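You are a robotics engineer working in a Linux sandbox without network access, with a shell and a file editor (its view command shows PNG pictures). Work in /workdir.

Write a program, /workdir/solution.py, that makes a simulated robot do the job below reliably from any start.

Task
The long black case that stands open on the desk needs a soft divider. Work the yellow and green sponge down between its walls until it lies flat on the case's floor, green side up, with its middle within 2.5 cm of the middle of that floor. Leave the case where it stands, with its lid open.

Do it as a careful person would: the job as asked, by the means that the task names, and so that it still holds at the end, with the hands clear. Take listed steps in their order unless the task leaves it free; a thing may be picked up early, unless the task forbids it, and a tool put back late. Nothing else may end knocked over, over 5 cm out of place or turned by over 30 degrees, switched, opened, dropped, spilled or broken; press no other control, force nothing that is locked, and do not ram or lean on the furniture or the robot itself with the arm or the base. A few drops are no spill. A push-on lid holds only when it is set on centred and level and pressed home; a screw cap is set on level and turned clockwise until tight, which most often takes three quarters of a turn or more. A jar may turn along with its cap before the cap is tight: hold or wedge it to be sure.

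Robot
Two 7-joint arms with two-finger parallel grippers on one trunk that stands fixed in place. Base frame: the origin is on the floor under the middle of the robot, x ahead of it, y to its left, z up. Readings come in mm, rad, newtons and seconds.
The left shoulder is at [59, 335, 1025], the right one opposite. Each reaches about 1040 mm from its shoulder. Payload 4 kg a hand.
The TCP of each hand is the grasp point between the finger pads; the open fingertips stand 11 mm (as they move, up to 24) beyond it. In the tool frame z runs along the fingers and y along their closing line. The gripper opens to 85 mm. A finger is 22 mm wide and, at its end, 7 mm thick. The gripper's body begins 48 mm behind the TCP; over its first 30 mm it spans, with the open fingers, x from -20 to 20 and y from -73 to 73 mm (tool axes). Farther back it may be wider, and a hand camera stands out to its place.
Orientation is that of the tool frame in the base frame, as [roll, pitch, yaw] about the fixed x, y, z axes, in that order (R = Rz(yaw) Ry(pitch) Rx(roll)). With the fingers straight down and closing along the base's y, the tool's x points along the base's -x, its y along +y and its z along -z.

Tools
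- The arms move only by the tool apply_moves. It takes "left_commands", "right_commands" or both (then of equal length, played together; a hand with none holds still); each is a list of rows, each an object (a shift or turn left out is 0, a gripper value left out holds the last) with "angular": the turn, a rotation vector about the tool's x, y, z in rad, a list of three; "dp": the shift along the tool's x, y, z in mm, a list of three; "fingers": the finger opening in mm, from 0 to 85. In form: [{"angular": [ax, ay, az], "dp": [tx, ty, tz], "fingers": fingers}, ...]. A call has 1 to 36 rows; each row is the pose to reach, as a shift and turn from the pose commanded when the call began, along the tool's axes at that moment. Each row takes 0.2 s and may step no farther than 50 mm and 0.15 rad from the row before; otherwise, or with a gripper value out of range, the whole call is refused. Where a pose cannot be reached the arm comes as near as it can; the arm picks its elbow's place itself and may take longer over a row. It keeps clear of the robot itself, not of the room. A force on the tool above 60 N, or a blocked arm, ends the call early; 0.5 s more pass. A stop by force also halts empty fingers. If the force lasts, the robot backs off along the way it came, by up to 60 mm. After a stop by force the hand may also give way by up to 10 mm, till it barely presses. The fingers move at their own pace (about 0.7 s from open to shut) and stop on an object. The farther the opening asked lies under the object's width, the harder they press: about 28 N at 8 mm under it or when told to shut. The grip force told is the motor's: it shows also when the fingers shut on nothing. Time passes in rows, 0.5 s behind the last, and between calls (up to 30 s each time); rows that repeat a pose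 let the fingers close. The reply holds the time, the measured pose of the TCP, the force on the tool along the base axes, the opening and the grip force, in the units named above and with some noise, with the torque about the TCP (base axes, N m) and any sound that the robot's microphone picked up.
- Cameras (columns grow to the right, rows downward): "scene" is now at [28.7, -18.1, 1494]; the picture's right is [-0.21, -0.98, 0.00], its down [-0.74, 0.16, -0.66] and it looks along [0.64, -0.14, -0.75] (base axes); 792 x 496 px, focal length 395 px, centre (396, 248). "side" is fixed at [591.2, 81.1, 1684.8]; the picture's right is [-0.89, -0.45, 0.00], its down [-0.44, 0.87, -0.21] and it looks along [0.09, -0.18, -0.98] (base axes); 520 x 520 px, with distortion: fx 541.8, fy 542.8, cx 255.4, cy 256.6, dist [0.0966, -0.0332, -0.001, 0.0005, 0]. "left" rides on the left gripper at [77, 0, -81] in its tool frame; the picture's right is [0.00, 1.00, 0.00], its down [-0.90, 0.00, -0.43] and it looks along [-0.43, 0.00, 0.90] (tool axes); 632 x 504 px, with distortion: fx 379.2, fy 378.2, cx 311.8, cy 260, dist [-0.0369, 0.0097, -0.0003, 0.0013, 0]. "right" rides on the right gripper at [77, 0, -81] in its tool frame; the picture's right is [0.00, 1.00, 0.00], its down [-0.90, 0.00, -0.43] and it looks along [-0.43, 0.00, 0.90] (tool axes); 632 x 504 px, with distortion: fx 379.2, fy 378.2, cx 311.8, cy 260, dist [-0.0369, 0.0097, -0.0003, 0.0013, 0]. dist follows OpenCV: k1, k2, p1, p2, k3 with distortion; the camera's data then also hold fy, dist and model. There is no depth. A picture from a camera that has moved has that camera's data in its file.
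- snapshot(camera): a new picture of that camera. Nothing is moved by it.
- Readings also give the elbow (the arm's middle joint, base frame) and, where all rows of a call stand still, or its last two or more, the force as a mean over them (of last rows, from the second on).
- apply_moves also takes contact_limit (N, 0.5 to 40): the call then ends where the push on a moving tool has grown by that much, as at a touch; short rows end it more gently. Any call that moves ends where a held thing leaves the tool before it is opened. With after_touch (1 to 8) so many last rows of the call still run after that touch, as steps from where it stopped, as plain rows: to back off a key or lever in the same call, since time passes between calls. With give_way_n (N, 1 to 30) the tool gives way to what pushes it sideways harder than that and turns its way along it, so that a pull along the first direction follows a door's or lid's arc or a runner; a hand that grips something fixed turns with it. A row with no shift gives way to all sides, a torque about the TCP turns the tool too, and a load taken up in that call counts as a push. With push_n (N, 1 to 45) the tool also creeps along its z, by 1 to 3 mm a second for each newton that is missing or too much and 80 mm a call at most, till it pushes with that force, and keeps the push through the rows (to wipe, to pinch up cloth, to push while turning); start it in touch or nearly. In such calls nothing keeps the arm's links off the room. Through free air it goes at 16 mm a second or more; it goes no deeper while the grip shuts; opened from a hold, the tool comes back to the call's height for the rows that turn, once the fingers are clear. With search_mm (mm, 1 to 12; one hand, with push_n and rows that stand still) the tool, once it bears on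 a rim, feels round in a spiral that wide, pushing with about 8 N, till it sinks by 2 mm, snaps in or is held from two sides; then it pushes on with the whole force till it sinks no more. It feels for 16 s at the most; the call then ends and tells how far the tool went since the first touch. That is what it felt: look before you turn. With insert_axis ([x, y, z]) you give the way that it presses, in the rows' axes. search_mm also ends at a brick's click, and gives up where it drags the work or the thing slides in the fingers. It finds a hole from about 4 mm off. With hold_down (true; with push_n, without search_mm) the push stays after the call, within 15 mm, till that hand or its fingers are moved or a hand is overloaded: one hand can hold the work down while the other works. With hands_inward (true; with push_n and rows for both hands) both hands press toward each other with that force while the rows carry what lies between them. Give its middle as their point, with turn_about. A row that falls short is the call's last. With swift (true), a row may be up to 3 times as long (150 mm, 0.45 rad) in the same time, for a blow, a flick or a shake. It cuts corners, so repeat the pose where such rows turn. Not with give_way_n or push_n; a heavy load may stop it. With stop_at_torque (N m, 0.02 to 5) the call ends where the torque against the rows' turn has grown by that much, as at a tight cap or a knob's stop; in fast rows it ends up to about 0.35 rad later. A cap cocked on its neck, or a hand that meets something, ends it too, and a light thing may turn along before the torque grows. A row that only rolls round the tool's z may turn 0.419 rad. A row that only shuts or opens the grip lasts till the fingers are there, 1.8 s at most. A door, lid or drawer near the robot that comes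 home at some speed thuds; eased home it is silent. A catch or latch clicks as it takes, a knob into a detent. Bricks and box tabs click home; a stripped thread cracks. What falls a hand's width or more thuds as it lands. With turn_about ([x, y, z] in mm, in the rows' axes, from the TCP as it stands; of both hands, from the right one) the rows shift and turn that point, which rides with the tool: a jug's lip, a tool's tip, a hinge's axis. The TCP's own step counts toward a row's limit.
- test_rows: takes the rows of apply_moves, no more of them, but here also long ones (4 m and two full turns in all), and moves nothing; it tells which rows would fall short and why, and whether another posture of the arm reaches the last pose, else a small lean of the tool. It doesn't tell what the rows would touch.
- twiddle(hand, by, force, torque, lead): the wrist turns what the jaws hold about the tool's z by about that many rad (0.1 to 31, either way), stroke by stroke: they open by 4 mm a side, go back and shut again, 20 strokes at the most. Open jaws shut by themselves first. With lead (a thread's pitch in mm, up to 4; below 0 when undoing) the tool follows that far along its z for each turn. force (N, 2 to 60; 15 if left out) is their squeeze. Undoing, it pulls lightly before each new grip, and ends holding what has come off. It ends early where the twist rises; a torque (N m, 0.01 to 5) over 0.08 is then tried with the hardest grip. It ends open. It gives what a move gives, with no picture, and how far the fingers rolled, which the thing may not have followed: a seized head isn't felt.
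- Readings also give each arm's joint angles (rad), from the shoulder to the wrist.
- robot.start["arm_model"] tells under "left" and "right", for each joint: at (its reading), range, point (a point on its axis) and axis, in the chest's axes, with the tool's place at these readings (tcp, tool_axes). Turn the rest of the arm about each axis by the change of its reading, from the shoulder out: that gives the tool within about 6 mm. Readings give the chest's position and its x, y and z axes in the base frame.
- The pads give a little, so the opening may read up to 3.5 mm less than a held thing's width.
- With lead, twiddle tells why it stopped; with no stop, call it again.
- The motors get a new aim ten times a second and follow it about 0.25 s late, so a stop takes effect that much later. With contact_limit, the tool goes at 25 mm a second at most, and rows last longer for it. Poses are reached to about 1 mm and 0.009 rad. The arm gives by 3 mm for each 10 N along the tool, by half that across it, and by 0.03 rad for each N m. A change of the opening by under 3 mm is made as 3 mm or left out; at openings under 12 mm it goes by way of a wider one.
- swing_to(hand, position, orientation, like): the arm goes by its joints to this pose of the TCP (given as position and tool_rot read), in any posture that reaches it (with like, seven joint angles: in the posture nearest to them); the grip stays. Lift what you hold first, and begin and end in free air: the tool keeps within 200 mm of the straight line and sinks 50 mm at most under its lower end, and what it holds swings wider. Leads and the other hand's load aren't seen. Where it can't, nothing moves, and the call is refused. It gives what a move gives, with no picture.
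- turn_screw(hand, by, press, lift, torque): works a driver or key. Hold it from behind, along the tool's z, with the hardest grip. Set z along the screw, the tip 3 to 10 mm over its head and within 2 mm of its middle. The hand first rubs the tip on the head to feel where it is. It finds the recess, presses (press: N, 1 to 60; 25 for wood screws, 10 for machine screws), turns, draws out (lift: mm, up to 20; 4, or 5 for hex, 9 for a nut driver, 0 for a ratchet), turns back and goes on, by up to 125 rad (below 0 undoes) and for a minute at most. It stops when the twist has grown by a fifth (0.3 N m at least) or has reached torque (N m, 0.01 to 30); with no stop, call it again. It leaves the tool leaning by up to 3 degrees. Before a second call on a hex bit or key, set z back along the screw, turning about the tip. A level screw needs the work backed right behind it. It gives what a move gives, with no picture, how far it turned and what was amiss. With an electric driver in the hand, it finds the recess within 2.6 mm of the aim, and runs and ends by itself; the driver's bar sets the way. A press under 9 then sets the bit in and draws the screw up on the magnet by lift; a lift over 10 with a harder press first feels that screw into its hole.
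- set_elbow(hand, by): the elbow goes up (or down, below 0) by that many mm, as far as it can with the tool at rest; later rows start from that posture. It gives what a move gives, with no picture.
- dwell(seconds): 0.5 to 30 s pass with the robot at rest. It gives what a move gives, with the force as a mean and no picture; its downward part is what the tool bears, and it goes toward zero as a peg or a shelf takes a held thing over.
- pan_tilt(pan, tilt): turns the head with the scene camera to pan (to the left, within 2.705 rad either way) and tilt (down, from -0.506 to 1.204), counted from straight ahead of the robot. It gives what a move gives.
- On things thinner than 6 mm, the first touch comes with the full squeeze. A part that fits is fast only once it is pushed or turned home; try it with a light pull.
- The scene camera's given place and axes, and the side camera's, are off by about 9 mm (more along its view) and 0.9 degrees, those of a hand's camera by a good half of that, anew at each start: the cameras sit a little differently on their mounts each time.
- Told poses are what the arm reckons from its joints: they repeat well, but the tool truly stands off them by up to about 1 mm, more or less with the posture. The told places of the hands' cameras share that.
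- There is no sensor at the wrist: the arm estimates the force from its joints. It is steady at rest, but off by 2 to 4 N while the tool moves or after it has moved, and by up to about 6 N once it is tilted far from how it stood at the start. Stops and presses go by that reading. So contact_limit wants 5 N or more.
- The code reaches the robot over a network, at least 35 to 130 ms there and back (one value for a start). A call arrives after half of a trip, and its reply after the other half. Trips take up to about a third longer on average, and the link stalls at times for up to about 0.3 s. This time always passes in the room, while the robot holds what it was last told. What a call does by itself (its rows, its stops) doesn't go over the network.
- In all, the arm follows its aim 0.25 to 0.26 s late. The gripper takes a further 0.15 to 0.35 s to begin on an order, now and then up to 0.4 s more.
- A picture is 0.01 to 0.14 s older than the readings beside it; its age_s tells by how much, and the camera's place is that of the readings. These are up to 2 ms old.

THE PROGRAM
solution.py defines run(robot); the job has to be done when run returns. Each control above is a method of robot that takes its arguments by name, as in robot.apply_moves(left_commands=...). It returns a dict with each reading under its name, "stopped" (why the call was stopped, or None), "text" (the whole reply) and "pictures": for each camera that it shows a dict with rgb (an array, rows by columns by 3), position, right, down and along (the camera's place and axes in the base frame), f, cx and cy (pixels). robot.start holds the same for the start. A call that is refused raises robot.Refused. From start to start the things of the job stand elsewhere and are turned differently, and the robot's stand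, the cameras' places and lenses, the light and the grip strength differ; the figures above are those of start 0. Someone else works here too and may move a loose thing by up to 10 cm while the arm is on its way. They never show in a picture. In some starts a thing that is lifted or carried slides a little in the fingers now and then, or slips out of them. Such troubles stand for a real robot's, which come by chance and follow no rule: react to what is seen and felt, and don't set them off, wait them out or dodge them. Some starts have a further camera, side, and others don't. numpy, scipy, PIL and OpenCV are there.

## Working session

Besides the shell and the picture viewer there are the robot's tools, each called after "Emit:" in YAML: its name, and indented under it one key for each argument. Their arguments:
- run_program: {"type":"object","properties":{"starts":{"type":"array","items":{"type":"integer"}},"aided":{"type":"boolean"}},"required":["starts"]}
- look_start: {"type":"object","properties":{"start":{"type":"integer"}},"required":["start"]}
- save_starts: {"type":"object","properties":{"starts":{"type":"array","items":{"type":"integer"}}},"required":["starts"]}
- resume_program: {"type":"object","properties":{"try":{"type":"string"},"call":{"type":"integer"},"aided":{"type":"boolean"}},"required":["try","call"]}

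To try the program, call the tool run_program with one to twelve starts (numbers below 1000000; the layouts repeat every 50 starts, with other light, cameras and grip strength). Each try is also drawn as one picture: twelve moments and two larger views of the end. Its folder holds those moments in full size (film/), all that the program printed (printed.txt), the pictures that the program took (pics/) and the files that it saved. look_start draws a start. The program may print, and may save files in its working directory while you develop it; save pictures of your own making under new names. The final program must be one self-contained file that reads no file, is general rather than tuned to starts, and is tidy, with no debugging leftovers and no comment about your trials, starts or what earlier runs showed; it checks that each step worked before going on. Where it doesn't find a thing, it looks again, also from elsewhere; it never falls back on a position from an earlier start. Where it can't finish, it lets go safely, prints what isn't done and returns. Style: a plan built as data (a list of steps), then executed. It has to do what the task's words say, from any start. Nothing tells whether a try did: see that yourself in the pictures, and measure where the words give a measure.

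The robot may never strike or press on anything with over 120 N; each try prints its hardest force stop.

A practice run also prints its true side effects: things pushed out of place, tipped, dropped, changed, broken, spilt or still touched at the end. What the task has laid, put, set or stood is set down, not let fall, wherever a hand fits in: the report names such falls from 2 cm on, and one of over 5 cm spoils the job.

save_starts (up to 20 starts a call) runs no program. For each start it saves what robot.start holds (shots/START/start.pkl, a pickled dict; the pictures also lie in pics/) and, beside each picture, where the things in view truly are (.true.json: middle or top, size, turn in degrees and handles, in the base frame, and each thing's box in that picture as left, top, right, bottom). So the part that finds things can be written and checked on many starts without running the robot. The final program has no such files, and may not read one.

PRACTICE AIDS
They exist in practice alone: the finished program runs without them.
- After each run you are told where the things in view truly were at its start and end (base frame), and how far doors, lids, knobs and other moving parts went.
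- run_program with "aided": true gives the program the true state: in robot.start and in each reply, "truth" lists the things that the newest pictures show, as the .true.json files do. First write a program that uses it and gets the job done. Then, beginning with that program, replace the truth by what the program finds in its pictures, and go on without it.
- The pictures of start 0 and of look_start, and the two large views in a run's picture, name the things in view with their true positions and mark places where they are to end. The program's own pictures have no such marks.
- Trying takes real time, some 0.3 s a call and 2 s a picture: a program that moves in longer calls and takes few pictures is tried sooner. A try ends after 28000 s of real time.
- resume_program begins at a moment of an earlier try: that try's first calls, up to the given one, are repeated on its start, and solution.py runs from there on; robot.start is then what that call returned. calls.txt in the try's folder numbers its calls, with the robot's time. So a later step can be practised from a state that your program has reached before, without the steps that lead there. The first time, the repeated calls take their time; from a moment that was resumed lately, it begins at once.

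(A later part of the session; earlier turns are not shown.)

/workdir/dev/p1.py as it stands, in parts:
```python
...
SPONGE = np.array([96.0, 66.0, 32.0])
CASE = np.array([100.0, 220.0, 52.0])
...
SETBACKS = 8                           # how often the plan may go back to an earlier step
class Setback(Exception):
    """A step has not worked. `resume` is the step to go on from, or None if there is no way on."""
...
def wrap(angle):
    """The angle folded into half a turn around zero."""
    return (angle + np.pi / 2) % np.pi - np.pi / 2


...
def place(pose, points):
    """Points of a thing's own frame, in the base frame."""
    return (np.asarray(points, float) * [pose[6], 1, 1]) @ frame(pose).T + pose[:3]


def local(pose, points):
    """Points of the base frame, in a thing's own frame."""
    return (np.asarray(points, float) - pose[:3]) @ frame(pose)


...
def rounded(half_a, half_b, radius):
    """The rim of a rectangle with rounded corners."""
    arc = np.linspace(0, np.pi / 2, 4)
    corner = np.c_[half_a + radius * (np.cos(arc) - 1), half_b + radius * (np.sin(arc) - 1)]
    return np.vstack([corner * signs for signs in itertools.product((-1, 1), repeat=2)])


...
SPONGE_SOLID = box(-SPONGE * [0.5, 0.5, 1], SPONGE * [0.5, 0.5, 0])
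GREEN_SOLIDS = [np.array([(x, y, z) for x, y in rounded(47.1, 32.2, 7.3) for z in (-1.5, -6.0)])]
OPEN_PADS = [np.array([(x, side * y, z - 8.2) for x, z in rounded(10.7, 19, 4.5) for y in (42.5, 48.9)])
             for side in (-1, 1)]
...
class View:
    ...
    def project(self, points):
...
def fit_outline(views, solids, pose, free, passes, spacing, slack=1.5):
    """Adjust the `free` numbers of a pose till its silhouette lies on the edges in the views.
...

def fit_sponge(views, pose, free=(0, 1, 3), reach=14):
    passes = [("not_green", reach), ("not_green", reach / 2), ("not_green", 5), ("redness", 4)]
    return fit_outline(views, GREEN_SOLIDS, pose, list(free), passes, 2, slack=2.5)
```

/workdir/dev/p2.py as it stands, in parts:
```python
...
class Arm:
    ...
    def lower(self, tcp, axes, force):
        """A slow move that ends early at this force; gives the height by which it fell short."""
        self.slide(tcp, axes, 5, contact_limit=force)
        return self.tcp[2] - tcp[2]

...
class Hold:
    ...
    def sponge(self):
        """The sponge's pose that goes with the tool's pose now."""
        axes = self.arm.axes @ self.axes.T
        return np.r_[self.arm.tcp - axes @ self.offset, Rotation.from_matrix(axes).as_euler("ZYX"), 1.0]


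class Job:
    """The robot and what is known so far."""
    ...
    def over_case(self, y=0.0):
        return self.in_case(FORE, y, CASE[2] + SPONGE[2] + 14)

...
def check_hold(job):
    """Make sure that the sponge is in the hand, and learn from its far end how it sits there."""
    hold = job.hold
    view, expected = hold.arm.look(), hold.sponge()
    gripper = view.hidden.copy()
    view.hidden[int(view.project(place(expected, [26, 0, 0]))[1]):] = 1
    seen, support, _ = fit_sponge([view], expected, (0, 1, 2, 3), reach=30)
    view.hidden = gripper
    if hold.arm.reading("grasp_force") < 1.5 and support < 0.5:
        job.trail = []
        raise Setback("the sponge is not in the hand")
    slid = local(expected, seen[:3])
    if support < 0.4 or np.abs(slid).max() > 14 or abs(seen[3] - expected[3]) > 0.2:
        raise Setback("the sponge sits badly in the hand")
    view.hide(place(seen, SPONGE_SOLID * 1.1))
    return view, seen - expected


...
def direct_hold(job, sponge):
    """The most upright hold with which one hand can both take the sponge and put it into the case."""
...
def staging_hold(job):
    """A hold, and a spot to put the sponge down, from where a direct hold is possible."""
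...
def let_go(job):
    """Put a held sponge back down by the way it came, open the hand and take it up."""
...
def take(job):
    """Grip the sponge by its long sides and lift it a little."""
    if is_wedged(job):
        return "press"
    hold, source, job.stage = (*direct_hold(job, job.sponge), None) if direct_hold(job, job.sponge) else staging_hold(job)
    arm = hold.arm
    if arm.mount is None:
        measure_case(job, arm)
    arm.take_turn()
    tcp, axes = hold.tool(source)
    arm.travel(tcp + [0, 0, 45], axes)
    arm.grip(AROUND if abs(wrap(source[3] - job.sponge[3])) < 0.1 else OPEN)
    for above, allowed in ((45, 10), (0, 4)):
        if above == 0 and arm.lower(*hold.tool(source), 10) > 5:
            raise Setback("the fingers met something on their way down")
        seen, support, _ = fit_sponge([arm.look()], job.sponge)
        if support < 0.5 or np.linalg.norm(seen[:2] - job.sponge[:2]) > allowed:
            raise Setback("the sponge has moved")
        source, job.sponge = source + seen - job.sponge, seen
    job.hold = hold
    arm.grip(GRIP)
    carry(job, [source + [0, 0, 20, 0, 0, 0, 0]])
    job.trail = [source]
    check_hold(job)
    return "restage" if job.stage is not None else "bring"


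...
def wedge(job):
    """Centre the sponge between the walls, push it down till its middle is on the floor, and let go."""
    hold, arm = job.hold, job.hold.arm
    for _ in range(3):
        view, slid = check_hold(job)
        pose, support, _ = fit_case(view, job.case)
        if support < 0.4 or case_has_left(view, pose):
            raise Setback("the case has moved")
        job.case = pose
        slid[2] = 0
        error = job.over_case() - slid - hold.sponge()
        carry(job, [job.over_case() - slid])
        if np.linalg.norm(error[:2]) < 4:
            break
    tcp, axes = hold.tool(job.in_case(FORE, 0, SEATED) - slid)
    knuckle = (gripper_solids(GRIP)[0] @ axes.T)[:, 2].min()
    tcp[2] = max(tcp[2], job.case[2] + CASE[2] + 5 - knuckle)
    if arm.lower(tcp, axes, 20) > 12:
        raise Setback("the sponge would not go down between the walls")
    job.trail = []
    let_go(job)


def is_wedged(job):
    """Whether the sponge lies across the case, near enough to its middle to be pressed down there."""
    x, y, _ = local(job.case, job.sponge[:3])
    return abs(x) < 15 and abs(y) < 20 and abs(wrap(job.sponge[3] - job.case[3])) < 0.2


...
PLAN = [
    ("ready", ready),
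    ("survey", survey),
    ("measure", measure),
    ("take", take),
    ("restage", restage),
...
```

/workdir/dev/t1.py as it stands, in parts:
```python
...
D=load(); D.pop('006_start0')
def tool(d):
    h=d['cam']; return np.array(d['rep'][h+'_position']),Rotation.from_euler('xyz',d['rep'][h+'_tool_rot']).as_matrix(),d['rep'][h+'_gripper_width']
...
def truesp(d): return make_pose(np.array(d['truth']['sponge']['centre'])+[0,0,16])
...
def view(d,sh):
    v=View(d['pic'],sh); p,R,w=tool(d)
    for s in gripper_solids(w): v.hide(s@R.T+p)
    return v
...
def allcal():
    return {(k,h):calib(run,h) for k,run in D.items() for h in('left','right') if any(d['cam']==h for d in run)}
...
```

```bash
cd /workdir; ls runs/008_start17 runs/008_start17/pics | head -40; cat dev/mont.py; head -40 runs/008_start17/calls.txt | cut -c1-200
```

```text
runs/008_start17:
calls.txt
film
film.png
log.txt
pics
printed.txt
solution.py

runs/008_start17/pics:
000_left.json
000_left.png
000_right.json
000_right.png
000_scene.json
000_scene.png
000_side.json
000_side.png
006_scene.json
006_scene.png
010_left.json
010_left.png
014_left.json
014_left.png
018_left.json
018_left.png
021_left.json
021_left.png
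025_left.json
025_left.png
035_scene.json
035_scene.png
040_left.json
040_left.png
043_left.json
043_left.png
048_left.json
048_left.png
051_left.json
051_left.png
import sys,glob
from PIL import Image, ImageDraw
def mont(files,out,cols=3,w=632,gamma=1.0,crop=None):
    ims=[Image.open(f).convert('RGB') for f in files]
    if crop: ims=[i.crop(crop) for i in ims]
    ims=[i.resize((w,int(w*i.height/i.width)),Image.LANCZOS) for i in ims]
    h=max(i.height for i in ims); rows=(len(ims)+cols-1)//cols
    W=Image.new('RGB',(w*cols,h*rows))
    for k,(i,f) in enumerate(zip(ims,files)):
        if gamma!=1: i=i.point(lambda v:255*(v/255)**gamma)
        ImageDraw.Draw(i).text((3,3),'/'.join(f.split('/')[-3::2]),fill=(255,255,0))
        W.paste(i,((k%cols)*w,(k//cols)*h))
    W.save(out)
if __name__=='__main__':
    import argparse
    a=argparse.ArgumentParser(); a.add_argument('f',nargs='+'); a.add_argument('-c',type=int,default=3); a.add_argument('-w',type=int,default=632); a.add_argument('-g',type=float,default=1); a.add_argument('-o',default='/tmp/m.png'); a.add_argument('--crop',type=int,nargs=4)
    a=a.parse_args(); mont(a.f,a.o,a.c,a.w,a.g,a.crop)
1 7.7 s swing_to
2 14.9 s swing_to
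3 16.2 s pan_tilt
4 16.3 s snapshot
5 22.8 s apply_moves
6 24.1 s apply_moves
7 24.1 s snapshot
8 26.3 s apply_moves
9 28.2 s apply_moves
10 28.3 s snapshot
11 29.6 s apply_moves
12 31.2 s apply_moves
13 32.4 s apply_moves
14 32.5 s snapshot
15 35.3 s apply_moves
16 35.4 s snapshot
17 37.3 s apply_moves
18 38.5 s apply_moves
19 39.6 s apply_moves
20 39.7 s snapshot
21 41.5 s apply_moves
22 44.0 s apply_moves
23 46.6 s apply_moves
24 47.7 s apply_moves
25 50.9 s apply_moves
26 52.0 s pan_tilt
27 52.0 s snapshot
28 55.5 s apply_moves
29 59.5 s apply_moves
30 60.7 s apply_moves
31 60.8 s snapshot
32 62.3 s apply_moves
33 64.3 s apply_moves
34 64.3 s snapshot
35 65.6 s apply_moves
36 67.2 s apply_moves
37 68.3 s apply_moves
38 68.4 s snapshot
39 71.3 s apply_moves
40 71.3 s snapshot
```

```bash
cd /workdir; python dev/mont.py runs/008_start17/pics/0{18,21,25}_left.png $(ls runs/008_start1/pics/*_left.png | sed -n '4,6p') -c 3 -w 632 -g 0.8
```

```text
(no output)
```

View /tmp/m.png

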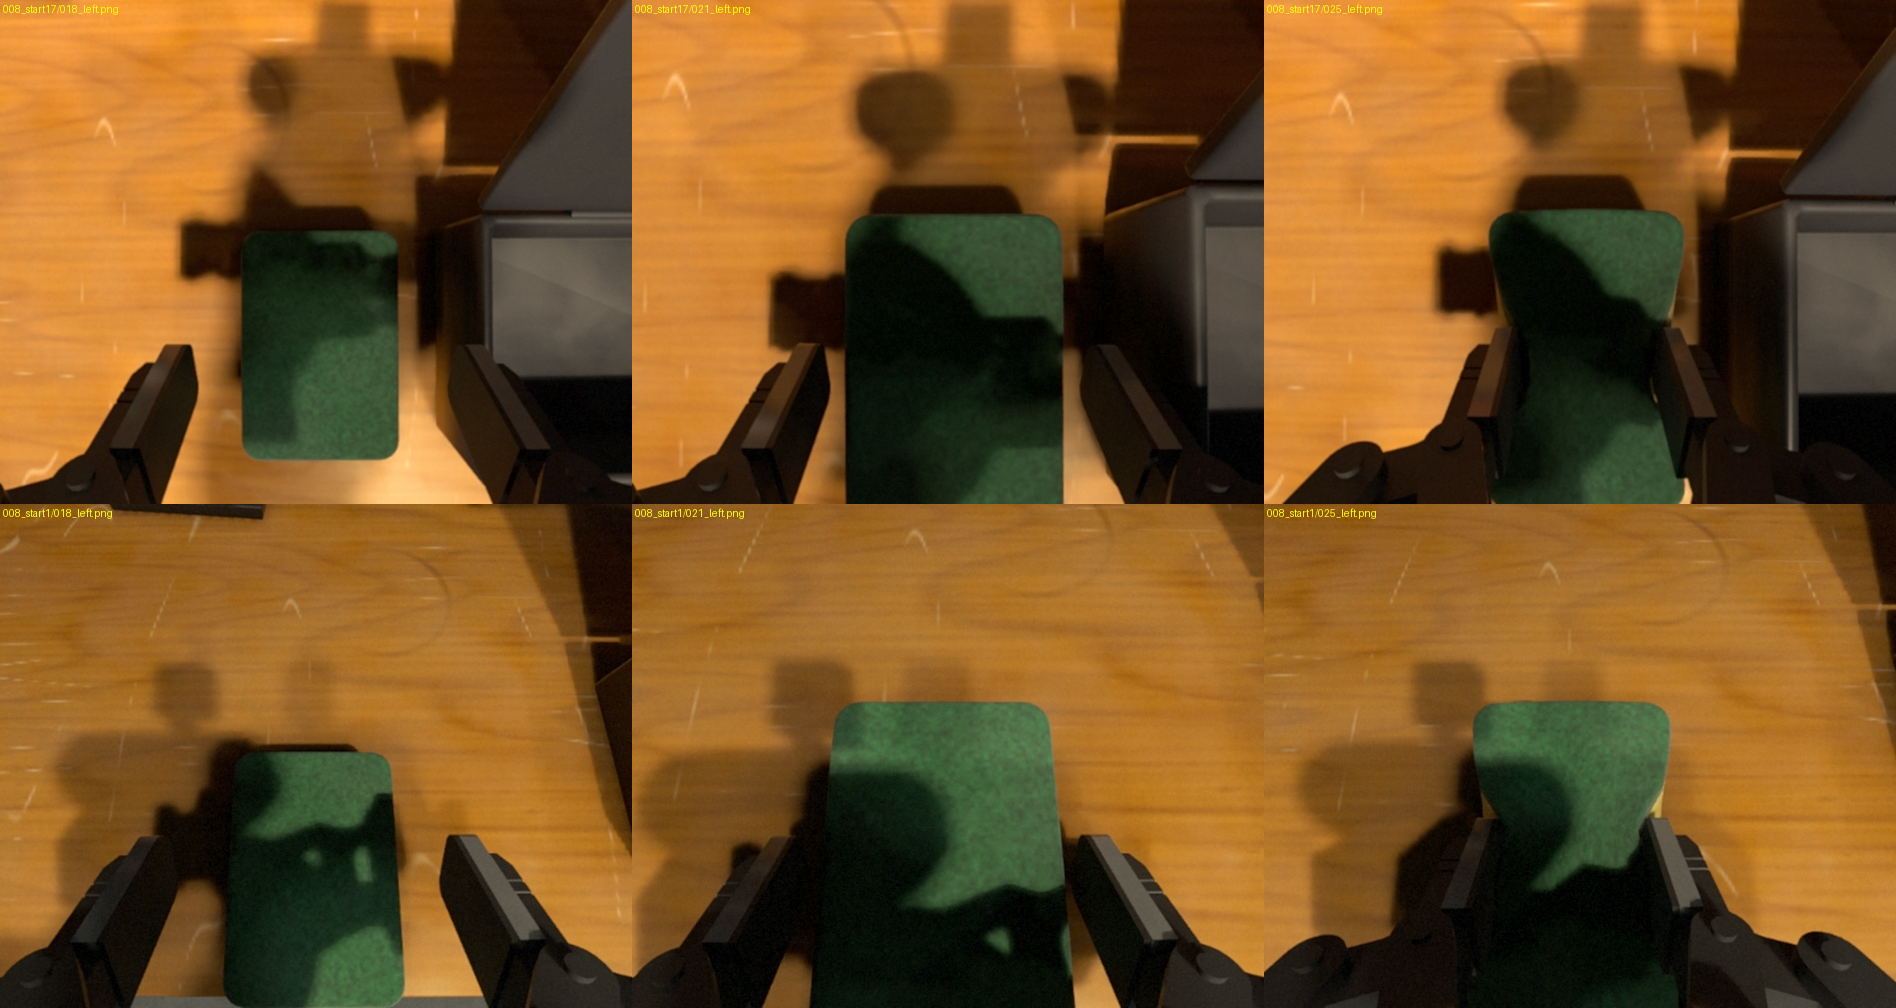

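```bash
cd /workdir; cat dev/data.py; cat dev/t1.py; ls dev; sed -n 1,200p dev/e2.py
```

```text
import pickle,glob,numpy as np,cv2
def load(pat='runs/00[67]_*'):
    D={}
    for r in sorted(glob.glob(pat)):
        try: D[r.split('/')[-1]]=pickle.load(open(r+'/data.pkl','rb'))
        except FileNotFoundError: pass
    return D
def sheet(ims,cols,w,out='/tmp/m.png'):
    ims=[cv2.resize(i if i.ndim==3 else cv2.cvtColor(i,cv2.COLOR_GRAY2RGB),(w,int(w*i.shape[0]/i.shape[1])),interpolation=cv2.INTER_AREA if w<i.shape[1] else cv2.INTER_CUBIC) for i in ims]
    h=max(i.shape[0] for i in ims); rows=-(-len(ims)//cols)
    W=np.zeros((h*rows,w*cols,3),np.uint8)
    for k,i in enumerate(ims): W[k//cols*h:k//cols*h+i.shape[0],k%cols*w:(k%cols+1)*w]=i
    cv2.imwrite(out,W[...,::-1])
import sys,time; sys.path.insert(0,'dev')
from data import *; import p1; from p1 import *
np.set_printoptions(precision=1,suppress=True,linewidth=150)
D=load(); D.pop('006_start0')
def tool(d):
    h=d['cam']; return np.array(d['rep'][h+'_position']),Rotation.from_euler('xyz',d['rep'][h+'_tool_rot']).as_matrix(),d['rep'][h+'_gripper_width']
def truecase(d):
    t=d['truth']['microphone case inside']; return make_pose(np.array(t['top'])-[0,0,5],np.radians(t['yaw']+90))
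def truesp(d): return make_pose(np.array(d['truth']['sponge']['centre'])+[0,0,16])
def calib(run,h):
    ds=[d for d in run if d['cam']==h and tool(d)[2]>84.5]
    v=View(ds[0]['pic']); v.warmth=np.max([View(d['pic']).warmth for d in ds],0)
    return mount_shift(v,*tool(ds[0])[:2])
def view(d,sh):
    v=View(d['pic'],sh); p,R,w=tool(d)
    for s in gripper_solids(w): v.hide(s@R.T+p)
    return v
U=np.array([1,1,1,57.3,57.3,57.3,96])
def allcal():
    return {(k,h):calib(run,h) for k,run in D.items() for h in('left','right') if any(d['cam']==h for d in run)}
if __name__=='__main__':
  t=time.time(); CAL=allcal(); print(time.time()-t, np.round([c[1] for c in CAL.values()],2).tolist())
  E={}
  for k,run in D.items():
    for d in run:
        if d['cam']=='scene':
            v=View(d['pic']); t=time.time()
            r=search_case(v,np.array([800,0,750]),(300,600),10,np.radians(np.arange(-60,61,10)))
            T=truecase(d); far=[x[0] for x in r if np.linalg.norm(x[1][:2]-T[:2])>100][0]
            p,s,n=fit_case(v,r[0][1]); c=search_sponge(v,782)
            if d['tag']=='survey': print(k,'%.1fs score %.2f next %.2f'%(time.time()-t,r[0][0],far),((p-T)*U)[[0,1,3]],'%.2f'%s,'sponge',[round(x[0],2) for x in c],((c[0][1]-truesp(d))*U)[[0,1,3]])
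            continue
        v=view(d,CAL[k,d['cam']][0])
        if d['tag'] in('case','wedged','over','lifted'):
            T=truecase(d); p,s,n=fit_case(v,T+[3,-3,0,0.02,0,0,0],(0,1,2,3) if d['tag'] in('case','wedged') else (0,1,3)); E.setdefault('case '+d['tag'],[]).append(np.r_[(p-T)*U,100*s,n])
        if d['tag'] in('sponge','hover','down','lifted','over','wedged','done'):
            T=truesp(d); free={'sponge':(0,1,2,3),'wedged':range(7),'done':range(7),'lifted':(0,1,2,3),'over':(0,1,2,3)}.get(d['tag'],(0,1,3))
            if d['tag'] in('lifted','over'):
                p,R,w=tool(d); v.hidden[int(v.project(place(T,[28,0,0]))[1]):]=1
            p,s,n=fit_sponge([v],T+[2,-2,0,0.02,0,0,0],free); E.setdefault('sponge '+d['tag'],[]).append(np.r_[(p-T)*U,100*s,n])
  for k,e in E.items(): print('%-14s'%k,np.mean(e,0),np.std(e,0),np.min(e,0)[-2:])
data.py
dbg.py
e1.py
e2.py
lib.py
mont.py
p1.py
p2.py
t1.py
t2.py
t3.py
t4.py
vis.py
SH={'left':np.array([59,335,1025.]),'right':np.array([59,-335,1025.])}
def need(h,pts,yaw=0):
    for th in range(25,70):
        R=lean(th,yaw)
        if all(np.linalg.norm(np.array(p)-310*R[:,2]-SH[h])<=718 for p in pts): return th
    return 70
def tipz(w): return 11+13.5*np.sqrt(max(0,1-(w/85.)**1.6))
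DATA=[]
def shot(b,cam,tag):
    b.note(b.r.dwell(seconds=0.5))
    p=b.snap(cam); DATA.append(dict(tag=tag,cam=cam,pic=p,truth=dict(b.truth),rep={k:v for k,v in b.last.items() if k not in('pictures','text')}))
def over(p,th,height,back=0):
    R=lean(th); cam=np.array([p[0]-back,p[1],p[2]+height])
    return cam-R@np.array([77,0,-81.]),R
def park(b,h):
    s=1 if h=='left' else -1
    b.go(h,[520,s*370,1000],lean(25))
def run(robot):
    b = Bot(robot); b.show=lambda h,rep: (rep['stopped'] and print('STOP',rep['stopped'],rep[h+'_position']))
    for h,s in (('left',1),('right',-1)):
        like=list(robot.start[h+'_joint angles']); like[6]-=np.pi
        rep=b.note(robot.swing_to(hand=h,position=[520,s*370,1000],orientation=list(Rot.from_matrix(lean(25)).as_euler('xyz')),like=like))
    b.note(robot.pan_tilt(pan=0,tilt=0.75)); shot(b,'scene','survey')
    S=lambda: np.array(b.truth['sponge']['centre']); C=lambda: np.array(b.truth['microphone case inside']['top'])
    sp,c=S(),C()
    key=int(sp[0]+sp[1])
    opt={h:need(h,[sp+[0,0,80],c+[0,0,95]]) for h in SH}
    h=min(opt,key=opt.get); th=opt[h]; R=lean(th)
    ex=[-5,5,-3,3,0][key%5]; gz=[778,784][key%2]; gw=[46,38][(key//2)%2]
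    print(opt,'ex',ex,'gz',gz,'gw',gw); tr(b)
    p,Rl=over(c,max(th,need(h,[c+[-30,0,180]])),280,15); b.go(h,p,Rl,hold=1); shot(b,h,'case')
    p,Rl=over(S(),th,220); b.go(h,p,Rl,hold=1); shot(b,h,'sponge')
    sp=S(); x0=-12*np.sin(np.radians(th))
    b.go(h,[sp[0]+x0, sp[1], 820], R,fingers=78,hold=1); shot(b,h,'hover'); tr(b); sp=S()
    b.go(h,[sp[0]+x0, sp[1], 820], R,hold=1)
    b.go(h,[sp[0]+x0, sp[1], gz], R, step=8,contact_limit=10); shot(b,h,'down')
    rep=b.grip(h,gw); print('grip',rep[h+'_gripper_width'],rep[h+'_grasp_force'],rep[h+'_force']); tr(b); shot(b,h,'gripped')
    up=gz+68
    b.go(h,[sp[0]+x0, sp[1], up], R, step=15,hold=1); tr(b); shot(b,h,'lifted'); c=C()
    b.go(h,[c[0]+x0-10, sp[1], up], R, step=25)
    b.go(h,[c[0]+x0-10, c[1], up], R, step=25,hold=1); tr(b); shot(b,h,'over'); c=C()
    b.go(h,[c[0]+x0+ex, c[1], up], R,hold=1)
    t=np.radians(th); low=max(gz+7, 806-48*np.cos(t)+20*np.sin(t))
    rep=b.go(h,[c[0]+x0+ex, c[1], low], R, step=4,hold=1,contact_limit=20); print('in',low,rep[h+'_position'],rep[h+'_force']); tr(b); shot(b,h,'in')
    b.grip(h,76); tr(b)
    b.go(h,[c[0]-25, c[1], 880], R, step=15,fingers=85); tr(b)
    opt={g:need(g,[c+[25,0,95]]) for g in SH}; g=min(opt,key=opt.get)
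    if g!=h: park(b,h)
    h=g; th=opt[g]; R=lean(th); t=np.radians(th); print('press with',h,th)
    p,Rl=over(c,th,260,15); b.go(h,p,Rl,hold=1); shot(b,h,'wedged')
    b.grip(h,28)
    corner=R@np.array([-11,0,23])
    def at(x,z): return np.array([C()[0]+x,S()[1],z])-corner
    for x in (-41+25*np.tan(t),41-22*np.cos(t))[::(1 if key%3 else -1)]*2:
        b.go(h,at(x,830),R,step=20,hold=1)
        rep=b.go(h,at(x,777),R,step=5,hold=1,contact_limit=14); print('press %.0f'%x,np.round(rep[h+'_position']+corner,1)[2],rep[h+'_force'],end='')
        p=b.pose(h)[0]; b.go(h,p+[0,0,45],R,step=10); tr(b)
    p,Rl=over(c,th,260,15); b.go(h,p,Rl,hold=1,fingers=85); shot(b,h,'done')
    park(b,h); shot(b,'scene','end')
    pickle.dump(DATA,open('data.pkl','wb'))
```

```bash
cd /workdir; cat > dev/t5.py <<'EOF'
import sys; sys.path.insert(0,'dev')
from t1 import *
CAL=allcal()
for hw in (32.2,29.3,28.5):
  SOL=[np.array([(x, y, z) for x, y in rounded(47.1, hw, 7.3) for z in (-1.5, -6.0)])]
  print('half width',hw)
  for k,run in D.items():
    out=[]
    for d in run:
        if d['tag'] in('gripped','lifted','over'):
            v=view(d,CAL[k,d['cam']][0]); T=truesp(d); p,R,w=tool(d)
            v.hidden[int(v.project(place(T,[26,0,0]))[1]):]=1
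            passes = [("not_green", 30), ("not_green", 15), ("not_green", 5), ("redness", 4)]
            q,s,n=fit_outline([v],SOL,T,[0,1,2,3],passes,2,slack=2.5)
            out.append('%s %.2f'%(((q-T)*U)[:4],s))
    print('  ',k,'w %.0f lean %.0f'%(w,np.degrees(np.arccos(-R[2,2]))),' | '.join(out))
EOF
python dev/t5.py
```

```text
half width 32.2
   006_start1 w 45 lean 47 [ 1.7 -0.4 -2.   0.3] 0.96 | [ 2.1 -0.3 -4.  -0.6] 0.98 | [ 2.7  0.2 -3.9 -0.6] 0.98
   006_start17 w 40 lean 28 [ 2.1 -1.  -3.1  0. ] 0.89 | [ 2.3 -0.6 -8.4 -0.2] 0.92 | [ 2.4 -0.9 -9.1  0.2] 0.92
   006_start2 w 48 lean 26 [ 0.8  0.4 -1.3  0. ] 0.98 | [ 1.7  0.5 -4.4 -0.4] 0.98 | [ 0.9  0.1 -4.4 -0.3] 0.98
   007_start0 w 48 lean 35 [ 1.8  0.1 -3.2 -0.1] 1.00 | [ 2.6  1.  -5.5 -0.3] 1.00 | [ 2.3  0.7 -5.3 -0.4] 0.98
   007_start10 w 40 lean 41 [ 4.   0.7 -3.3 -2.6] 0.81 | [ 4.5 -0.5 -8.3 -1. ] 0.92 | [ 4.3 -0.3 -8.7 -1. ] 0.92
   007_start3 w 48 lean 28 [ 1.4 -0.  -1.8 -0.1] 0.98 | [ 2.  -1.  -4.4 -0.2] 0.96 | [ 1.  -0.3 -4.7 -0.4] 0.98
   007_start5 w 39 lean 25 [ 0.5  0.7 -3.5 -0.1] 0.87 | [ 2.2  0.1 -9.  -0.4] 0.91 | [  2.2  -0.4 -10.6   0.2] 0.89
   007_start6 w 46 lean 25 [ 1.1  0.4 -3.4 -0.5] 0.92 | [ 2.  -0.5 -7.3 -0.4] 0.92 | [ 1.2 -0.8 -7.8 -1.2] 0.98
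   007_start7 w 39 lean 25 [ 1.3 -0.1 -2.2  1. ] 0.58 | [ 1.9  0.1 -7.4  0.4] 0.79 | [ 2.5  1.2 -8.6 -0.3] 0.81
   007_start8 w 48 lean 25 [ 0.5  0.7 -2.7  0.3] 1.00 | [ 0.7  0.4 -6.   0.1] 1.00 | [ 1.4  0.8 -6.7  0.2] 1.00
   007_start9 w 39 lean 25 [ 1.  -0.6 -2.2 -0.2] 0.66 | [  2.5  -1.3 -10.1   0.5] 0.78 | [ 3.4 -0.2 -9.8 -0. ] 0.82
half width 29.3
   006_start1 w 45 lean 47 [-3.9 -0.5  7.7  0.2] 0.96 | [-3.7 -0.4  6.1 -0.5] 0.93 | [-3.3  0.2  6.3 -0.6] 0.98
   006_start17 w 40 lean 28 [ 0.1 -0.6  7.4  0. ] 0.92 | [ 0.2 -0.3  3.  -0. ] 0.92 | [ 0.2 -0.6  2.8  0.2] 0.94
   006_start2 w 48 lean 26 [-1.3  0.4  8.2  0. ] 1.00 | [-0.4  0.7  5.7 -0.4] 0.98 | [-1.2  0.1  5.8 -0.3] 0.98
   007_start0 w 48 lean 35 [-1.8  0.2  7.8 -0.3] 1.00 | [-1.2  1.1  6.  -0.2] 0.98 | [-1.6  0.8  6.4 -0.4] 0.98
   007_start10 w 40 lean 41 [-1.1  1.1  7.5 -2.5] 0.81 | [-0.5 -0.   3.1 -0.9] 0.89 | [-0.8  0.   3.1 -0.9] 0.92
   007_start3 w 48 lean 28 [-0.8  0.   9.1 -0.1] 0.98 | [-0.1 -0.8  7.3 -0.2] 0.94 | [-1.2 -0.2  7.1 -0.2] 0.96
   007_start5 w 39 lean 25 [-1.1  1.3  7.4 -0.1] 0.87 | [ 0.6  0.6  2.4 -0.4] 0.92 | [0.6 0.3 1.  0. ] 0.90
   007_start6 w 46 lean 25 [-0.9  0.5  7.7 -0.4] 0.98 | [ 0.  -0.3  4.3 -0.3] 0.92 | [-0.9 -0.7  3.7 -1. ] 0.98
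   007_start7 w 39 lean 25 [-0.7 -0.9  6.7  1.1] 0.65 | [-0.2 -0.5  2.   0.4] 0.75 | [ 0.3  0.8  1.2 -0.8] 0.83
   007_start8 w 48 lean 25 [-1.1  0.6  8.6  0.3] 1.00 | [-1.   0.3  6.   0.1] 1.00 | [-0.4  0.7  5.3  0.2] 1.00
   007_start9 w 39 lean 25 [-0.6 -0.7  8.5  0.4] 0.68 | [ 0.7 -0.7  1.6 -0.1] 0.84 | [ 1.6  0.1  1.4 -0.4] 0.84
half width 28.5
   006_start1 w 45 lean 47 [-5.5 -0.5 10.4  0.2] 0.98 | [-5.4 -0.5  8.9 -0.5] 0.93 | [-5.   0.1  9.1 -0.5] 0.93
   006_start17 w 40 lean 28 [-0.4 -0.4 10.3 -0.1] 0.91 | [-0.4 -0.2  6.4  0. ] 0.93 | [-0.4 -0.5  6.   0.2] 0.94
   006_start2 w 48 lean 26 [-1.9  0.5 10.8 -0. ] 0.96 | [-1.   0.7  8.5 -0.4] 0.96 | [-1.8  0.1  8.7 -0.3] 0.96
   007_start0 w 48 lean 35 [-2.8  0.2 10.9 -0.3] 1.00 | [-2.2  1.1  9.1 -0.3] 0.98 | [-2.8  0.8  9.7 -0.5] 0.98
   007_start10 w 40 lean 41 [-2.5  1.2 10.5 -2.5] 0.80 | [-1.9  0.1  6.2 -0.9] 0.89 | [-2.4  0.1  6.5 -0.9] 0.91
   007_start3 w 48 lean 28 [-1.4  0.  12.3 -0. ] 0.98 | [-0.7 -0.8 10.5 -0.2] 0.96 | [-1.8 -0.1 10.4 -0.4] 0.98
   007_start5 w 39 lean 25 [-1.5  1.4 10.4  0. ] 0.87 | [ 0.2  0.8  5.7 -0.3] 0.89 | [0.1 0.4 4.6 0.1] 0.94
   007_start6 w 46 lean 25 [-1.4  0.5 10.6 -0.3] 0.98 | [-0.5 -0.2  7.6 -0.3] 0.93 | [-1.5 -0.8  7.  -0.8] 0.96
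   007_start7 w 39 lean 25 [-1.4 -1.   9.3  0.9] 0.64 | [-0.7 -0.7  4.7  0.4] 0.78 | [-0.3  0.3  3.8 -0.3] 0.85
   007_start8 w 48 lean 25 [-1.6  0.6 11.8  0.3] 1.00 | [-1.5  0.2  9.3  0.1] 0.98 | [-0.8  0.7  8.5  0.3] 0.96
   007_start9 w 39 lean 25 [-1.  -0.4 10.8 -0.1] 0.66 | [-0.  -0.6  5.5  0. ] 0.89 | [ 0.9 -0.2  4.8  0.2] 0.94
```

```bash
cd /workdir; python - <<'EOF'
import re
p1=open('dev/p1.py').read(); p2=open('dev/p2.py').read()
def rep(s,a,b):
    assert s.count(a)==1,(s.count(a),a); return s.replace(a,b)
p1=rep(p1,'''GREEN_SOLIDS = [np.array([(x, y, z) for x, y in rounded(47.1, 32.2, 7.3) for z in (-1.5, -6.0)])]
''','''GREEN = np.array([(x, y, z) for x, y in rounded(47.1, 32.2, 7.3) for z in (-1.5, -6.0)])
PINCHED = GREEN * [1, 0.93, 1]                                # a grip on the middle narrows the ends too
''')
p1=rep(p1,'''def fit_sponge(views, pose, free=(0, 1, 3), reach=14):''','''def fit_sponge(views, pose, free=(0, 1, 3), reach=14, layer=GREEN):''')
p1=rep(p1,'''return fit_outline(views, GREEN_SOLIDS, pose''','''return fit_outline(views, [layer], pose''')
p2=rep(p2,'''(0, 1, 2, 3), reach=30)''','''(0, 1, 2, 3), 30, PINCHED)''')
p2=rep(p2,'''np.abs(slid).max() > 14 or''','''np.any(np.abs(slid) > [12, 12, 17]) or''')
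p2=rep(p2,'''CASE[2] + SPONGE[2] + 14)''','''CASE[2] + SPONGE[2] + 20)''')
p2=rep(p2,'''    if arm.lower(tcp, axes, 20) > 12:
        raise Setback("the sponge would not go down between the walls")
    job.trail = []
    let_go(job)
''','''    short = arm.lower(tcp, axes, 20)
    job.trail = []
    let_go(job)
    if short > 12:
        raise Setback("the sponge would not go down between the walls")
''')
p2=rep(p2,'''    hold, source, job.stage = (*direct_hold(job, job.sponge), None) if direct_hold(job, job.sponge) else staging_hold(job)
''','''    direct = direct_hold(job, job.sponge)
    hold, source, job.stage = (*direct, None) if direct else staging_hold(job)
''')
p2=rep(p2,'''    x, y, _ = local(job.case, job.sponge[:3])
    return abs(x) < 15 and abs(y) < 20 and abs(wrap(job.sponge[3] - job.case[3])) < 0.2''','''    x, y, z = local(job.case, job.sponge[:3])
    return abs(x) < 15 and abs(y) < 20 and z < CASE[2] + 22 and abs(wrap(job.sponge[3] - job.case[3])) < 0.2''')
p2=p2[:p2.index('def run(robot):')]+'''def attempt(step, job):
    """Run a step; gives the name of the step to go on from, and what went wrong, if anything."""
    try:
        return step(job), None
    except Setback as trouble:
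        return trouble.resume, trouble
    except job.robot.Refused as trouble:
        return "survey", trouble


def run(robot):
    job = Job(robot)
    names = [name for name, _ in PLAN]
    index = setbacks = 0
    while index < len(PLAN):
        name, step = PLAN[index]
        following, trouble = attempt(step, job)
        if trouble:
            print(f"{name}: {trouble}")
            setbacks += 1
            attempt(let_go, job)
            if following is None or setbacks > SETBACKS:
                attempt(withdraw, job)
                print("Not done: the sponge is not known to lie flat in the middle of the case, with the hands clear.")
                return
        index = names.index(following) if following else index + 1
'''
open('dev/p1.py','w').write(p1); open('dev/p2.py','w').write(p2)
EOF
cat dev/p1.py dev/p2.py dev/dbg.py > solution.py; python -c "import solution"
```

```text
(no output)
```

Emit:
run_program:
  starts: [17,0,2,3,4,5,6,7,8,9,10,11]

```text
start 17: the program ran to its end; ended at 114 s after 67 calls; force stops 0; side effects: none; picture: runs/009_start17/film.png
truly, at the start (base frame, mm): sponge middle [798.0, 117.0, 766.0]; microphone case inside top [800.0, -50.0, 755.0], turned -90.0 degrees; microphone case middle [800.0, -50.0, 776.0], turned -90.0 degrees
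truly, at the end (base frame, mm): sponge middle [797.0, -50.0, 771.0]; microphone case inside top [798.0, -50.0, 755.0], turned -90.0 degrees
truly, parts that move: microphone case lid turns from 0 (shut) to 115 (open) degrees: 115 at the start, 114.9 to 115 on the way, 115 at the end
The sponge lies flat across the case, 2 mm from the middle of its floor.

start 0: the program ran to its end; ended at 116 s after 69 calls; force stops 0; side effects: none; picture: runs/009_start0/film.png
truly, at the start (base frame, mm): sponge middle [848.0, 89.0, 766.0]; microphone case inside top [800.0, -100.0, 755.0], turned -90.0 degrees; microphone case middle [800.0, -100.0, 776.0], turned -90.0 degrees
truly, at the end (base frame, mm): sponge middle [800.0, -100.0, 772.0]; microphone case inside top [800.0, -100.0, 755.0], turned -90.0 degrees
truly, parts that move: microphone case lid turns from 0 (shut) to 115 (open) degrees: 115 at the start, 115 to 115 on the way, 115 at the end; tape stop key slides from 0 (shut) to 4 (open) mm: -0 at the start, -0 to -0 on the way, -0 at the end
The sponge lies flat across the case, 2 mm from the middle of its floor.

start 2: the program ran to its end; ended at 113 s after 71 calls; force stops 0; side effects: none; picture: runs/009_start2/film.png
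truly, at the start (base frame, mm): sponge middle [768.0, 81.0, 766.0]; microphone case inside top [800.0, -150.0, 755.0], turned -90.0 degrees; microphone case middle [800.0, -150.0, 776.0], turned -90.0 degrees; microphone case lid middle [875.0, -150.0, 848.0], turned to 115.0 degrees (shut 0.0, open 115.0)
truly, at the end (base frame, mm): sponge middle [799.0, -150.0, 771.0]; microphone case inside top [799.0, -150.0, 755.0], turned -90.0 degrees; microphone case middle [799.0, -150.0, 776.0], turned -90.0 degrees; microphone case lid middle [874.0, -150.0, 848.0], turned to 115.0 degrees (shut 0.0, open 115.0)
truly, parts that move: microphone case lid turns from 0 (shut) to 115 (open) degrees: 115 at the start, 115 to 115 on the way, 115 at the end; tape stop key slides from 0 (shut) to 4 (open) mm: -0 at the start, -0 to -0 on the way, -0 at the end; tape play key slides from 0 (shut) to 4 (open) mm: -0 at the start, -0 to -0 on the way, -0 at the end; tape rewind key slides from 0 (shut) to 4 (open) mm: -0 at the start, -0 to -0 on the way, -0 at the end
The sponge lies flat across the case, 2 mm from the middle of its floor.

start 3: the program ran to its end; ended at 119 s after 69 calls; force stops 0; side effects: none; picture: runs/009_start3/film.png
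truly, at the start (base frame, mm): sponge middle [763.0, 197.0, 766.0]; microphone case inside top [800.0, -50.0, 755.0], turned -90.0 degrees; microphone case middle [800.0, -50.0, 776.0], turned -90.0 degrees; microphone case lid middle [875.0, -50.0, 848.0], turned to 115.0 degrees (shut 0.0, open 115.0)
truly, at the end (base frame, mm): sponge middle [797.0, -50.0, 771.0]; microphone case inside top [797.0, -50.0, 755.0], turned -90.0 degrees
truly, parts that move: microphone case lid turns from 0 (shut) to 115 (open) degrees: 115 at the start, 115 to 115 on the way, 115 at the end; tape stop key slides from 0 (shut) to 4 (open) mm: -0 at the start, -0 to -0 on the way, -0 at the end; tape play key slides from 0 (shut) to 4 (open) mm: -0 at the start, -0 to -0 on the way, -0 at the end
The sponge lies flat across the case, 3 mm from the middle of its floor.

start 4: the program ran to its end; ended at 129 s after 78 calls; force stops 0; side effects: none; picture: runs/009_start4/film.png
truly, at the start (base frame, mm): sponge middle [750.0, 111.0, 766.0]; microphone case inside top [750.0, -100.0, 755.0], turned -90.0 degrees; microphone case middle [750.0, -100.0, 776.0], turned -90.0 degrees; microphone case lid middle [825.0, -100.0, 848.0], turned to 115.0 degrees (shut 0.0, open 115.0)
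truly, at the end (base frame, mm): sponge middle [747.0, -100.0, 771.0]; microphone case inside top [747.0, -100.0, 755.0], turned -90.0 degrees; microphone case middle [747.0, -100.0, 776.0], turned -90.0 degrees; microphone case lid middle [822.0, -100.0, 848.0], turned to 115.0 degrees (shut 0.0, open 115.0)
truly, parts that move: microphone case lid turns from 0 (shut) to 115 (open) degrees: 115 at the start, 115 to 115 on the way, 115 at the end; tape stop key slides from 0 (shut) to 4 (open) mm: -0 at the start, -0 to -0 on the way, -0 at the end
The sponge lies flat across the case, 2 mm from the middle of its floor.

start 5: the program ran to its end; ended at 365 s after 239 calls; force stops 0; side effects: none; picture: runs/009_start5/film.png
truly, at the start (base frame, mm): sponge middle [779.0, 96.0, 766.0]; microphone case inside top [750.0, -100.0, 755.0], turned -90.0 degrees; microphone case middle [750.0, -100.0, 776.0], turned -90.0 degrees; microphone case lid middle [825.0, -100.0, 848.0], turned to 115.0 degrees (shut 0.0, open 115.0)
truly, at the end (base frame, mm): sponge middle [748.0, -101.0, 780.0]; microphone case inside top [747.0, -100.0, 755.0], turned -90.0 degrees; microphone case middle [747.0, -100.0, 776.0], turned -90.0 degrees; microphone case lid middle [822.0, -100.0, 848.0], turned to 115.0 degrees (shut 0.0, open 115.0)
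truly, parts that move: microphone case lid turns from 0 (shut) to 115 (open) degrees: 115 at the start, 115 to 115 on the way, 115 at the end; tape stop key slides from 0 (shut) to 4 (open) mm: -0 at the start, -0 to -0 on the way, -0 at the end
press: the case could not be measured
measure: the case could not be measured
measure: the case could not be measured
measure: the case could not be measured
measure: the case could not be measured
measure: the case could not be measured
measure: the case could not be measured
measure: the case could not be measured
measure: the case could not be measured
Not done: the sponge is not known to lie flat in the middle of the case, with the hands clear.

start 6: the program ran to its end; ended at 112 s after 67 calls; force stops 0; side effects: none; picture: runs/009_start6/film.png
truly, at the start (base frame, mm): sponge middle [709.0, 91.0, 766.0]; microphone case inside top [750.0, -100.0, 755.0], turned -90.0 degrees; microphone case middle [750.0, -100.0, 776.0], turned -90.0 degrees; microphone case lid middle [825.0, -100.0, 848.0], turned to 115.0 degrees (shut 0.0, open 115.0)
truly, at the end (base frame, mm): sponge middle [748.0, -100.0, 771.0]; microphone case inside top [748.0, -100.0, 755.0], turned -90.0 degrees; microphone case middle [748.0, -100.0, 776.0], turned -90.0 degrees; microphone case lid middle [823.0, -100.0, 848.0], turned to 115.0 degrees (shut 0.0, open 115.0)
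truly, parts that move: microphone case lid turns from 0 (shut) to 115 (open) degrees: 115 at the start, 115 to 115 on the way, 115 at the end; tape stop key slides from 0 (shut) to 4 (open) mm: -0 at the start, -0 to -0 on the way, -0 at the end
The sponge lies flat across the case, 3 mm from the middle of its floor.

start 7: the program ran to its end; ended at 117 s after 70 calls; force stops 0; side effects: none; picture: runs/009_start7/film.png
truly, at the start (base frame, mm): sponge middle [738.0, 208.0, 766.0]; microphone case inside top [750.0, -50.0, 755.0], turned -90.0 degrees; microphone case middle [750.0, -50.0, 776.0], turned -90.0 degrees; microphone case lid middle [825.0, -50.0, 848.0], turned to 115.0 degrees (shut 0.0, open 115.0)
truly, at the end (base frame, mm): sponge middle [747.0, -50.0, 771.0]; microphone case inside top [747.0, -50.0, 755.0], turned -90.0 degrees; microfibre cloth middle [820.0, -549.0, 753.0], its own corners [[655.0, -380.0, 753.0], [653.0, -703.0, 754.0], [976.0, -712.0, 753.0], [978.0, -389.0, 755.0]], 100% lying open
truly, parts that move: microphone case lid turns from 0 (shut) to 115 (open) degrees: 115 at the start, 115 to 115 on the way, 115 at the end; tape stop key slides from 0 (shut) to 4 (open) mm: -0 at the start, -0 to -0 on the way, -0 at the end; tape play key slides from 0 (shut) to 4 (open) mm: -0 at the start, -0 to -0 on the way, -0 at the end
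The sponge lies flat across the case, 2 mm from the middle of its floor.

start 8: the program ran to its end; ended at 145 s after 89 calls; force stops 0; side effects: none; picture: runs/009_start8/film.png
truly, at the start (base frame, mm): sponge middle [715.0, 182.0, 766.0]; microphone case inside top [750.0, -50.0, 755.0], turned -90.0 degrees; microphone case middle [750.0, -50.0, 776.0], turned -90.0 degrees; microphone case lid middle [825.0, -50.0, 848.0], turned to 115.0 degrees (shut 0.0, open 115.0)
truly, at the end (base frame, mm): sponge middle [748.0, -50.0, 771.0]; microphone case inside top [748.0, -50.0, 755.0], turned -90.0 degrees; microfibre cloth middle [820.0, -549.0, 753.0], its own corners [[655.0, -380.0, 753.0], [653.0, -703.0, 754.0], [976.0, -712.0, 753.0], [978.0, -389.0, 755.0]], 100% lying open
truly, parts that move: microphone case lid turns from 0 (shut) to 115 (open) degrees: 115 at the start, 115 to 115 on the way, 115 at the end; tape stop key slides from 0 (shut) to 4 (open) mm: -0 at the start, -0 to -0 on the way, -0 at the end
The sponge lies flat across the case, 2 mm from the middle of its floor.

start 9: the program ran to its end; ended at 120 s after 69 calls; force stops 0; side effects: none; picture: runs/009_start9/film.png
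truly, at the start (base frame, mm): sponge middle [728.0, 130.0, 766.0]; microphone case inside top [750.0, -50.0, 755.0], turned -90.0 degrees; microphone case middle [750.0, -50.0, 776.0], turned -90.0 degrees; microphone case lid middle [825.0, -50.0, 848.0], turned to 115.0 degrees (shut 0.0, open 115.0)
truly, at the end (base frame, mm): sponge middle [748.0, -49.0, 771.0]; microphone case inside top [748.0, -50.0, 755.0], turned -90.0 degrees; microfibre cloth middle [820.0, -549.0, 753.0], its own corners [[655.0, -380.0, 753.0], [653.0, -703.0, 754.0], [976.0, -712.0, 753.0], [978.0, -389.0, 755.0]], 100% lying open
truly, parts that move: microphone case lid turns from 0 (shut) to 115 (open) degrees: 115 at the start, 115 to 115 on the way, 115 at the end; tape stop key slides from 0 (shut) to 4 (open) mm: -0 at the start, -0 to -0 on the way, -0 at the end
The sponge lies flat across the case, 3 mm from the middle of its floor.

start 10: the program ran to its end; ended at 314 s after 209 calls; force stops 0; side effects: none; picture: runs/009_start10/film.png
truly, at the start (base frame, mm): sponge middle [860.0, 54.0, 766.0]; microphone case inside top [850.0, -150.0, 755.0], turned -90.0 degrees
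truly, at the end (base frame, mm): sponge middle [860.0, 54.0, 766.0]; microphone case inside top [850.0, -150.0, 755.0], turned -90.0 degrees
truly, parts that move: microphone case lid turns from 0 (shut) to 115 (open) degrees: 115 at the start, 115 to 115 on the way, 115 at the end
measure: the case could not be measured
measure: the case could not be measured
measure: the case could not be measured
measure: the case could not be measured
measure: the case could not be measured
measure: the case could not be measured
measure: the case could not be measured
measure: the case could not be measured
measure: the case could not be measured
Not done: the sponge is not known to lie flat in the middle of the case, with the hands clear.

start 11: the program ran to its end; ended at 115 s after 71 calls; force stops 0; side effects: none; picture: runs/009_start11/film.png
truly, at the start (base frame, mm): sponge middle [814.0, 180.0, 766.0]; microphone case inside top [800.0, -50.0, 755.0], turned -90.0 degrees; microphone case middle [800.0, -50.0, 776.0], turned -90.0 degrees; microphone case lid middle [875.0, -50.0, 848.0], turned to 115.0 degrees (shut 0.0, open 115.0)
truly, at the end (base frame, mm): sponge middle [798.0, -49.0, 771.0]; microphone case inside top [798.0, -50.0, 755.0], turned -90.0 degrees
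truly, parts that move: microphone case lid turns from 0 (shut) to 115 (open) degrees: 115 at the start, 115 to 115 on the way, 115 at the end; tape stop key slides from 0 (shut) to 4 (open) mm: -0 at the start, -0 to -0 on the way, -0 at the end; tape play key slides from 0 (shut) to 4 (open) mm: -0 at the start, -0 to -0 on the way, -0 at the end; tape rewind key slides from 0 (shut) to 4 (open) mm: -0 at the start, -0 to -0 on the way, -0 at the end
The sponge lies flat across the case, 4 mm from the middle of its floor.
```

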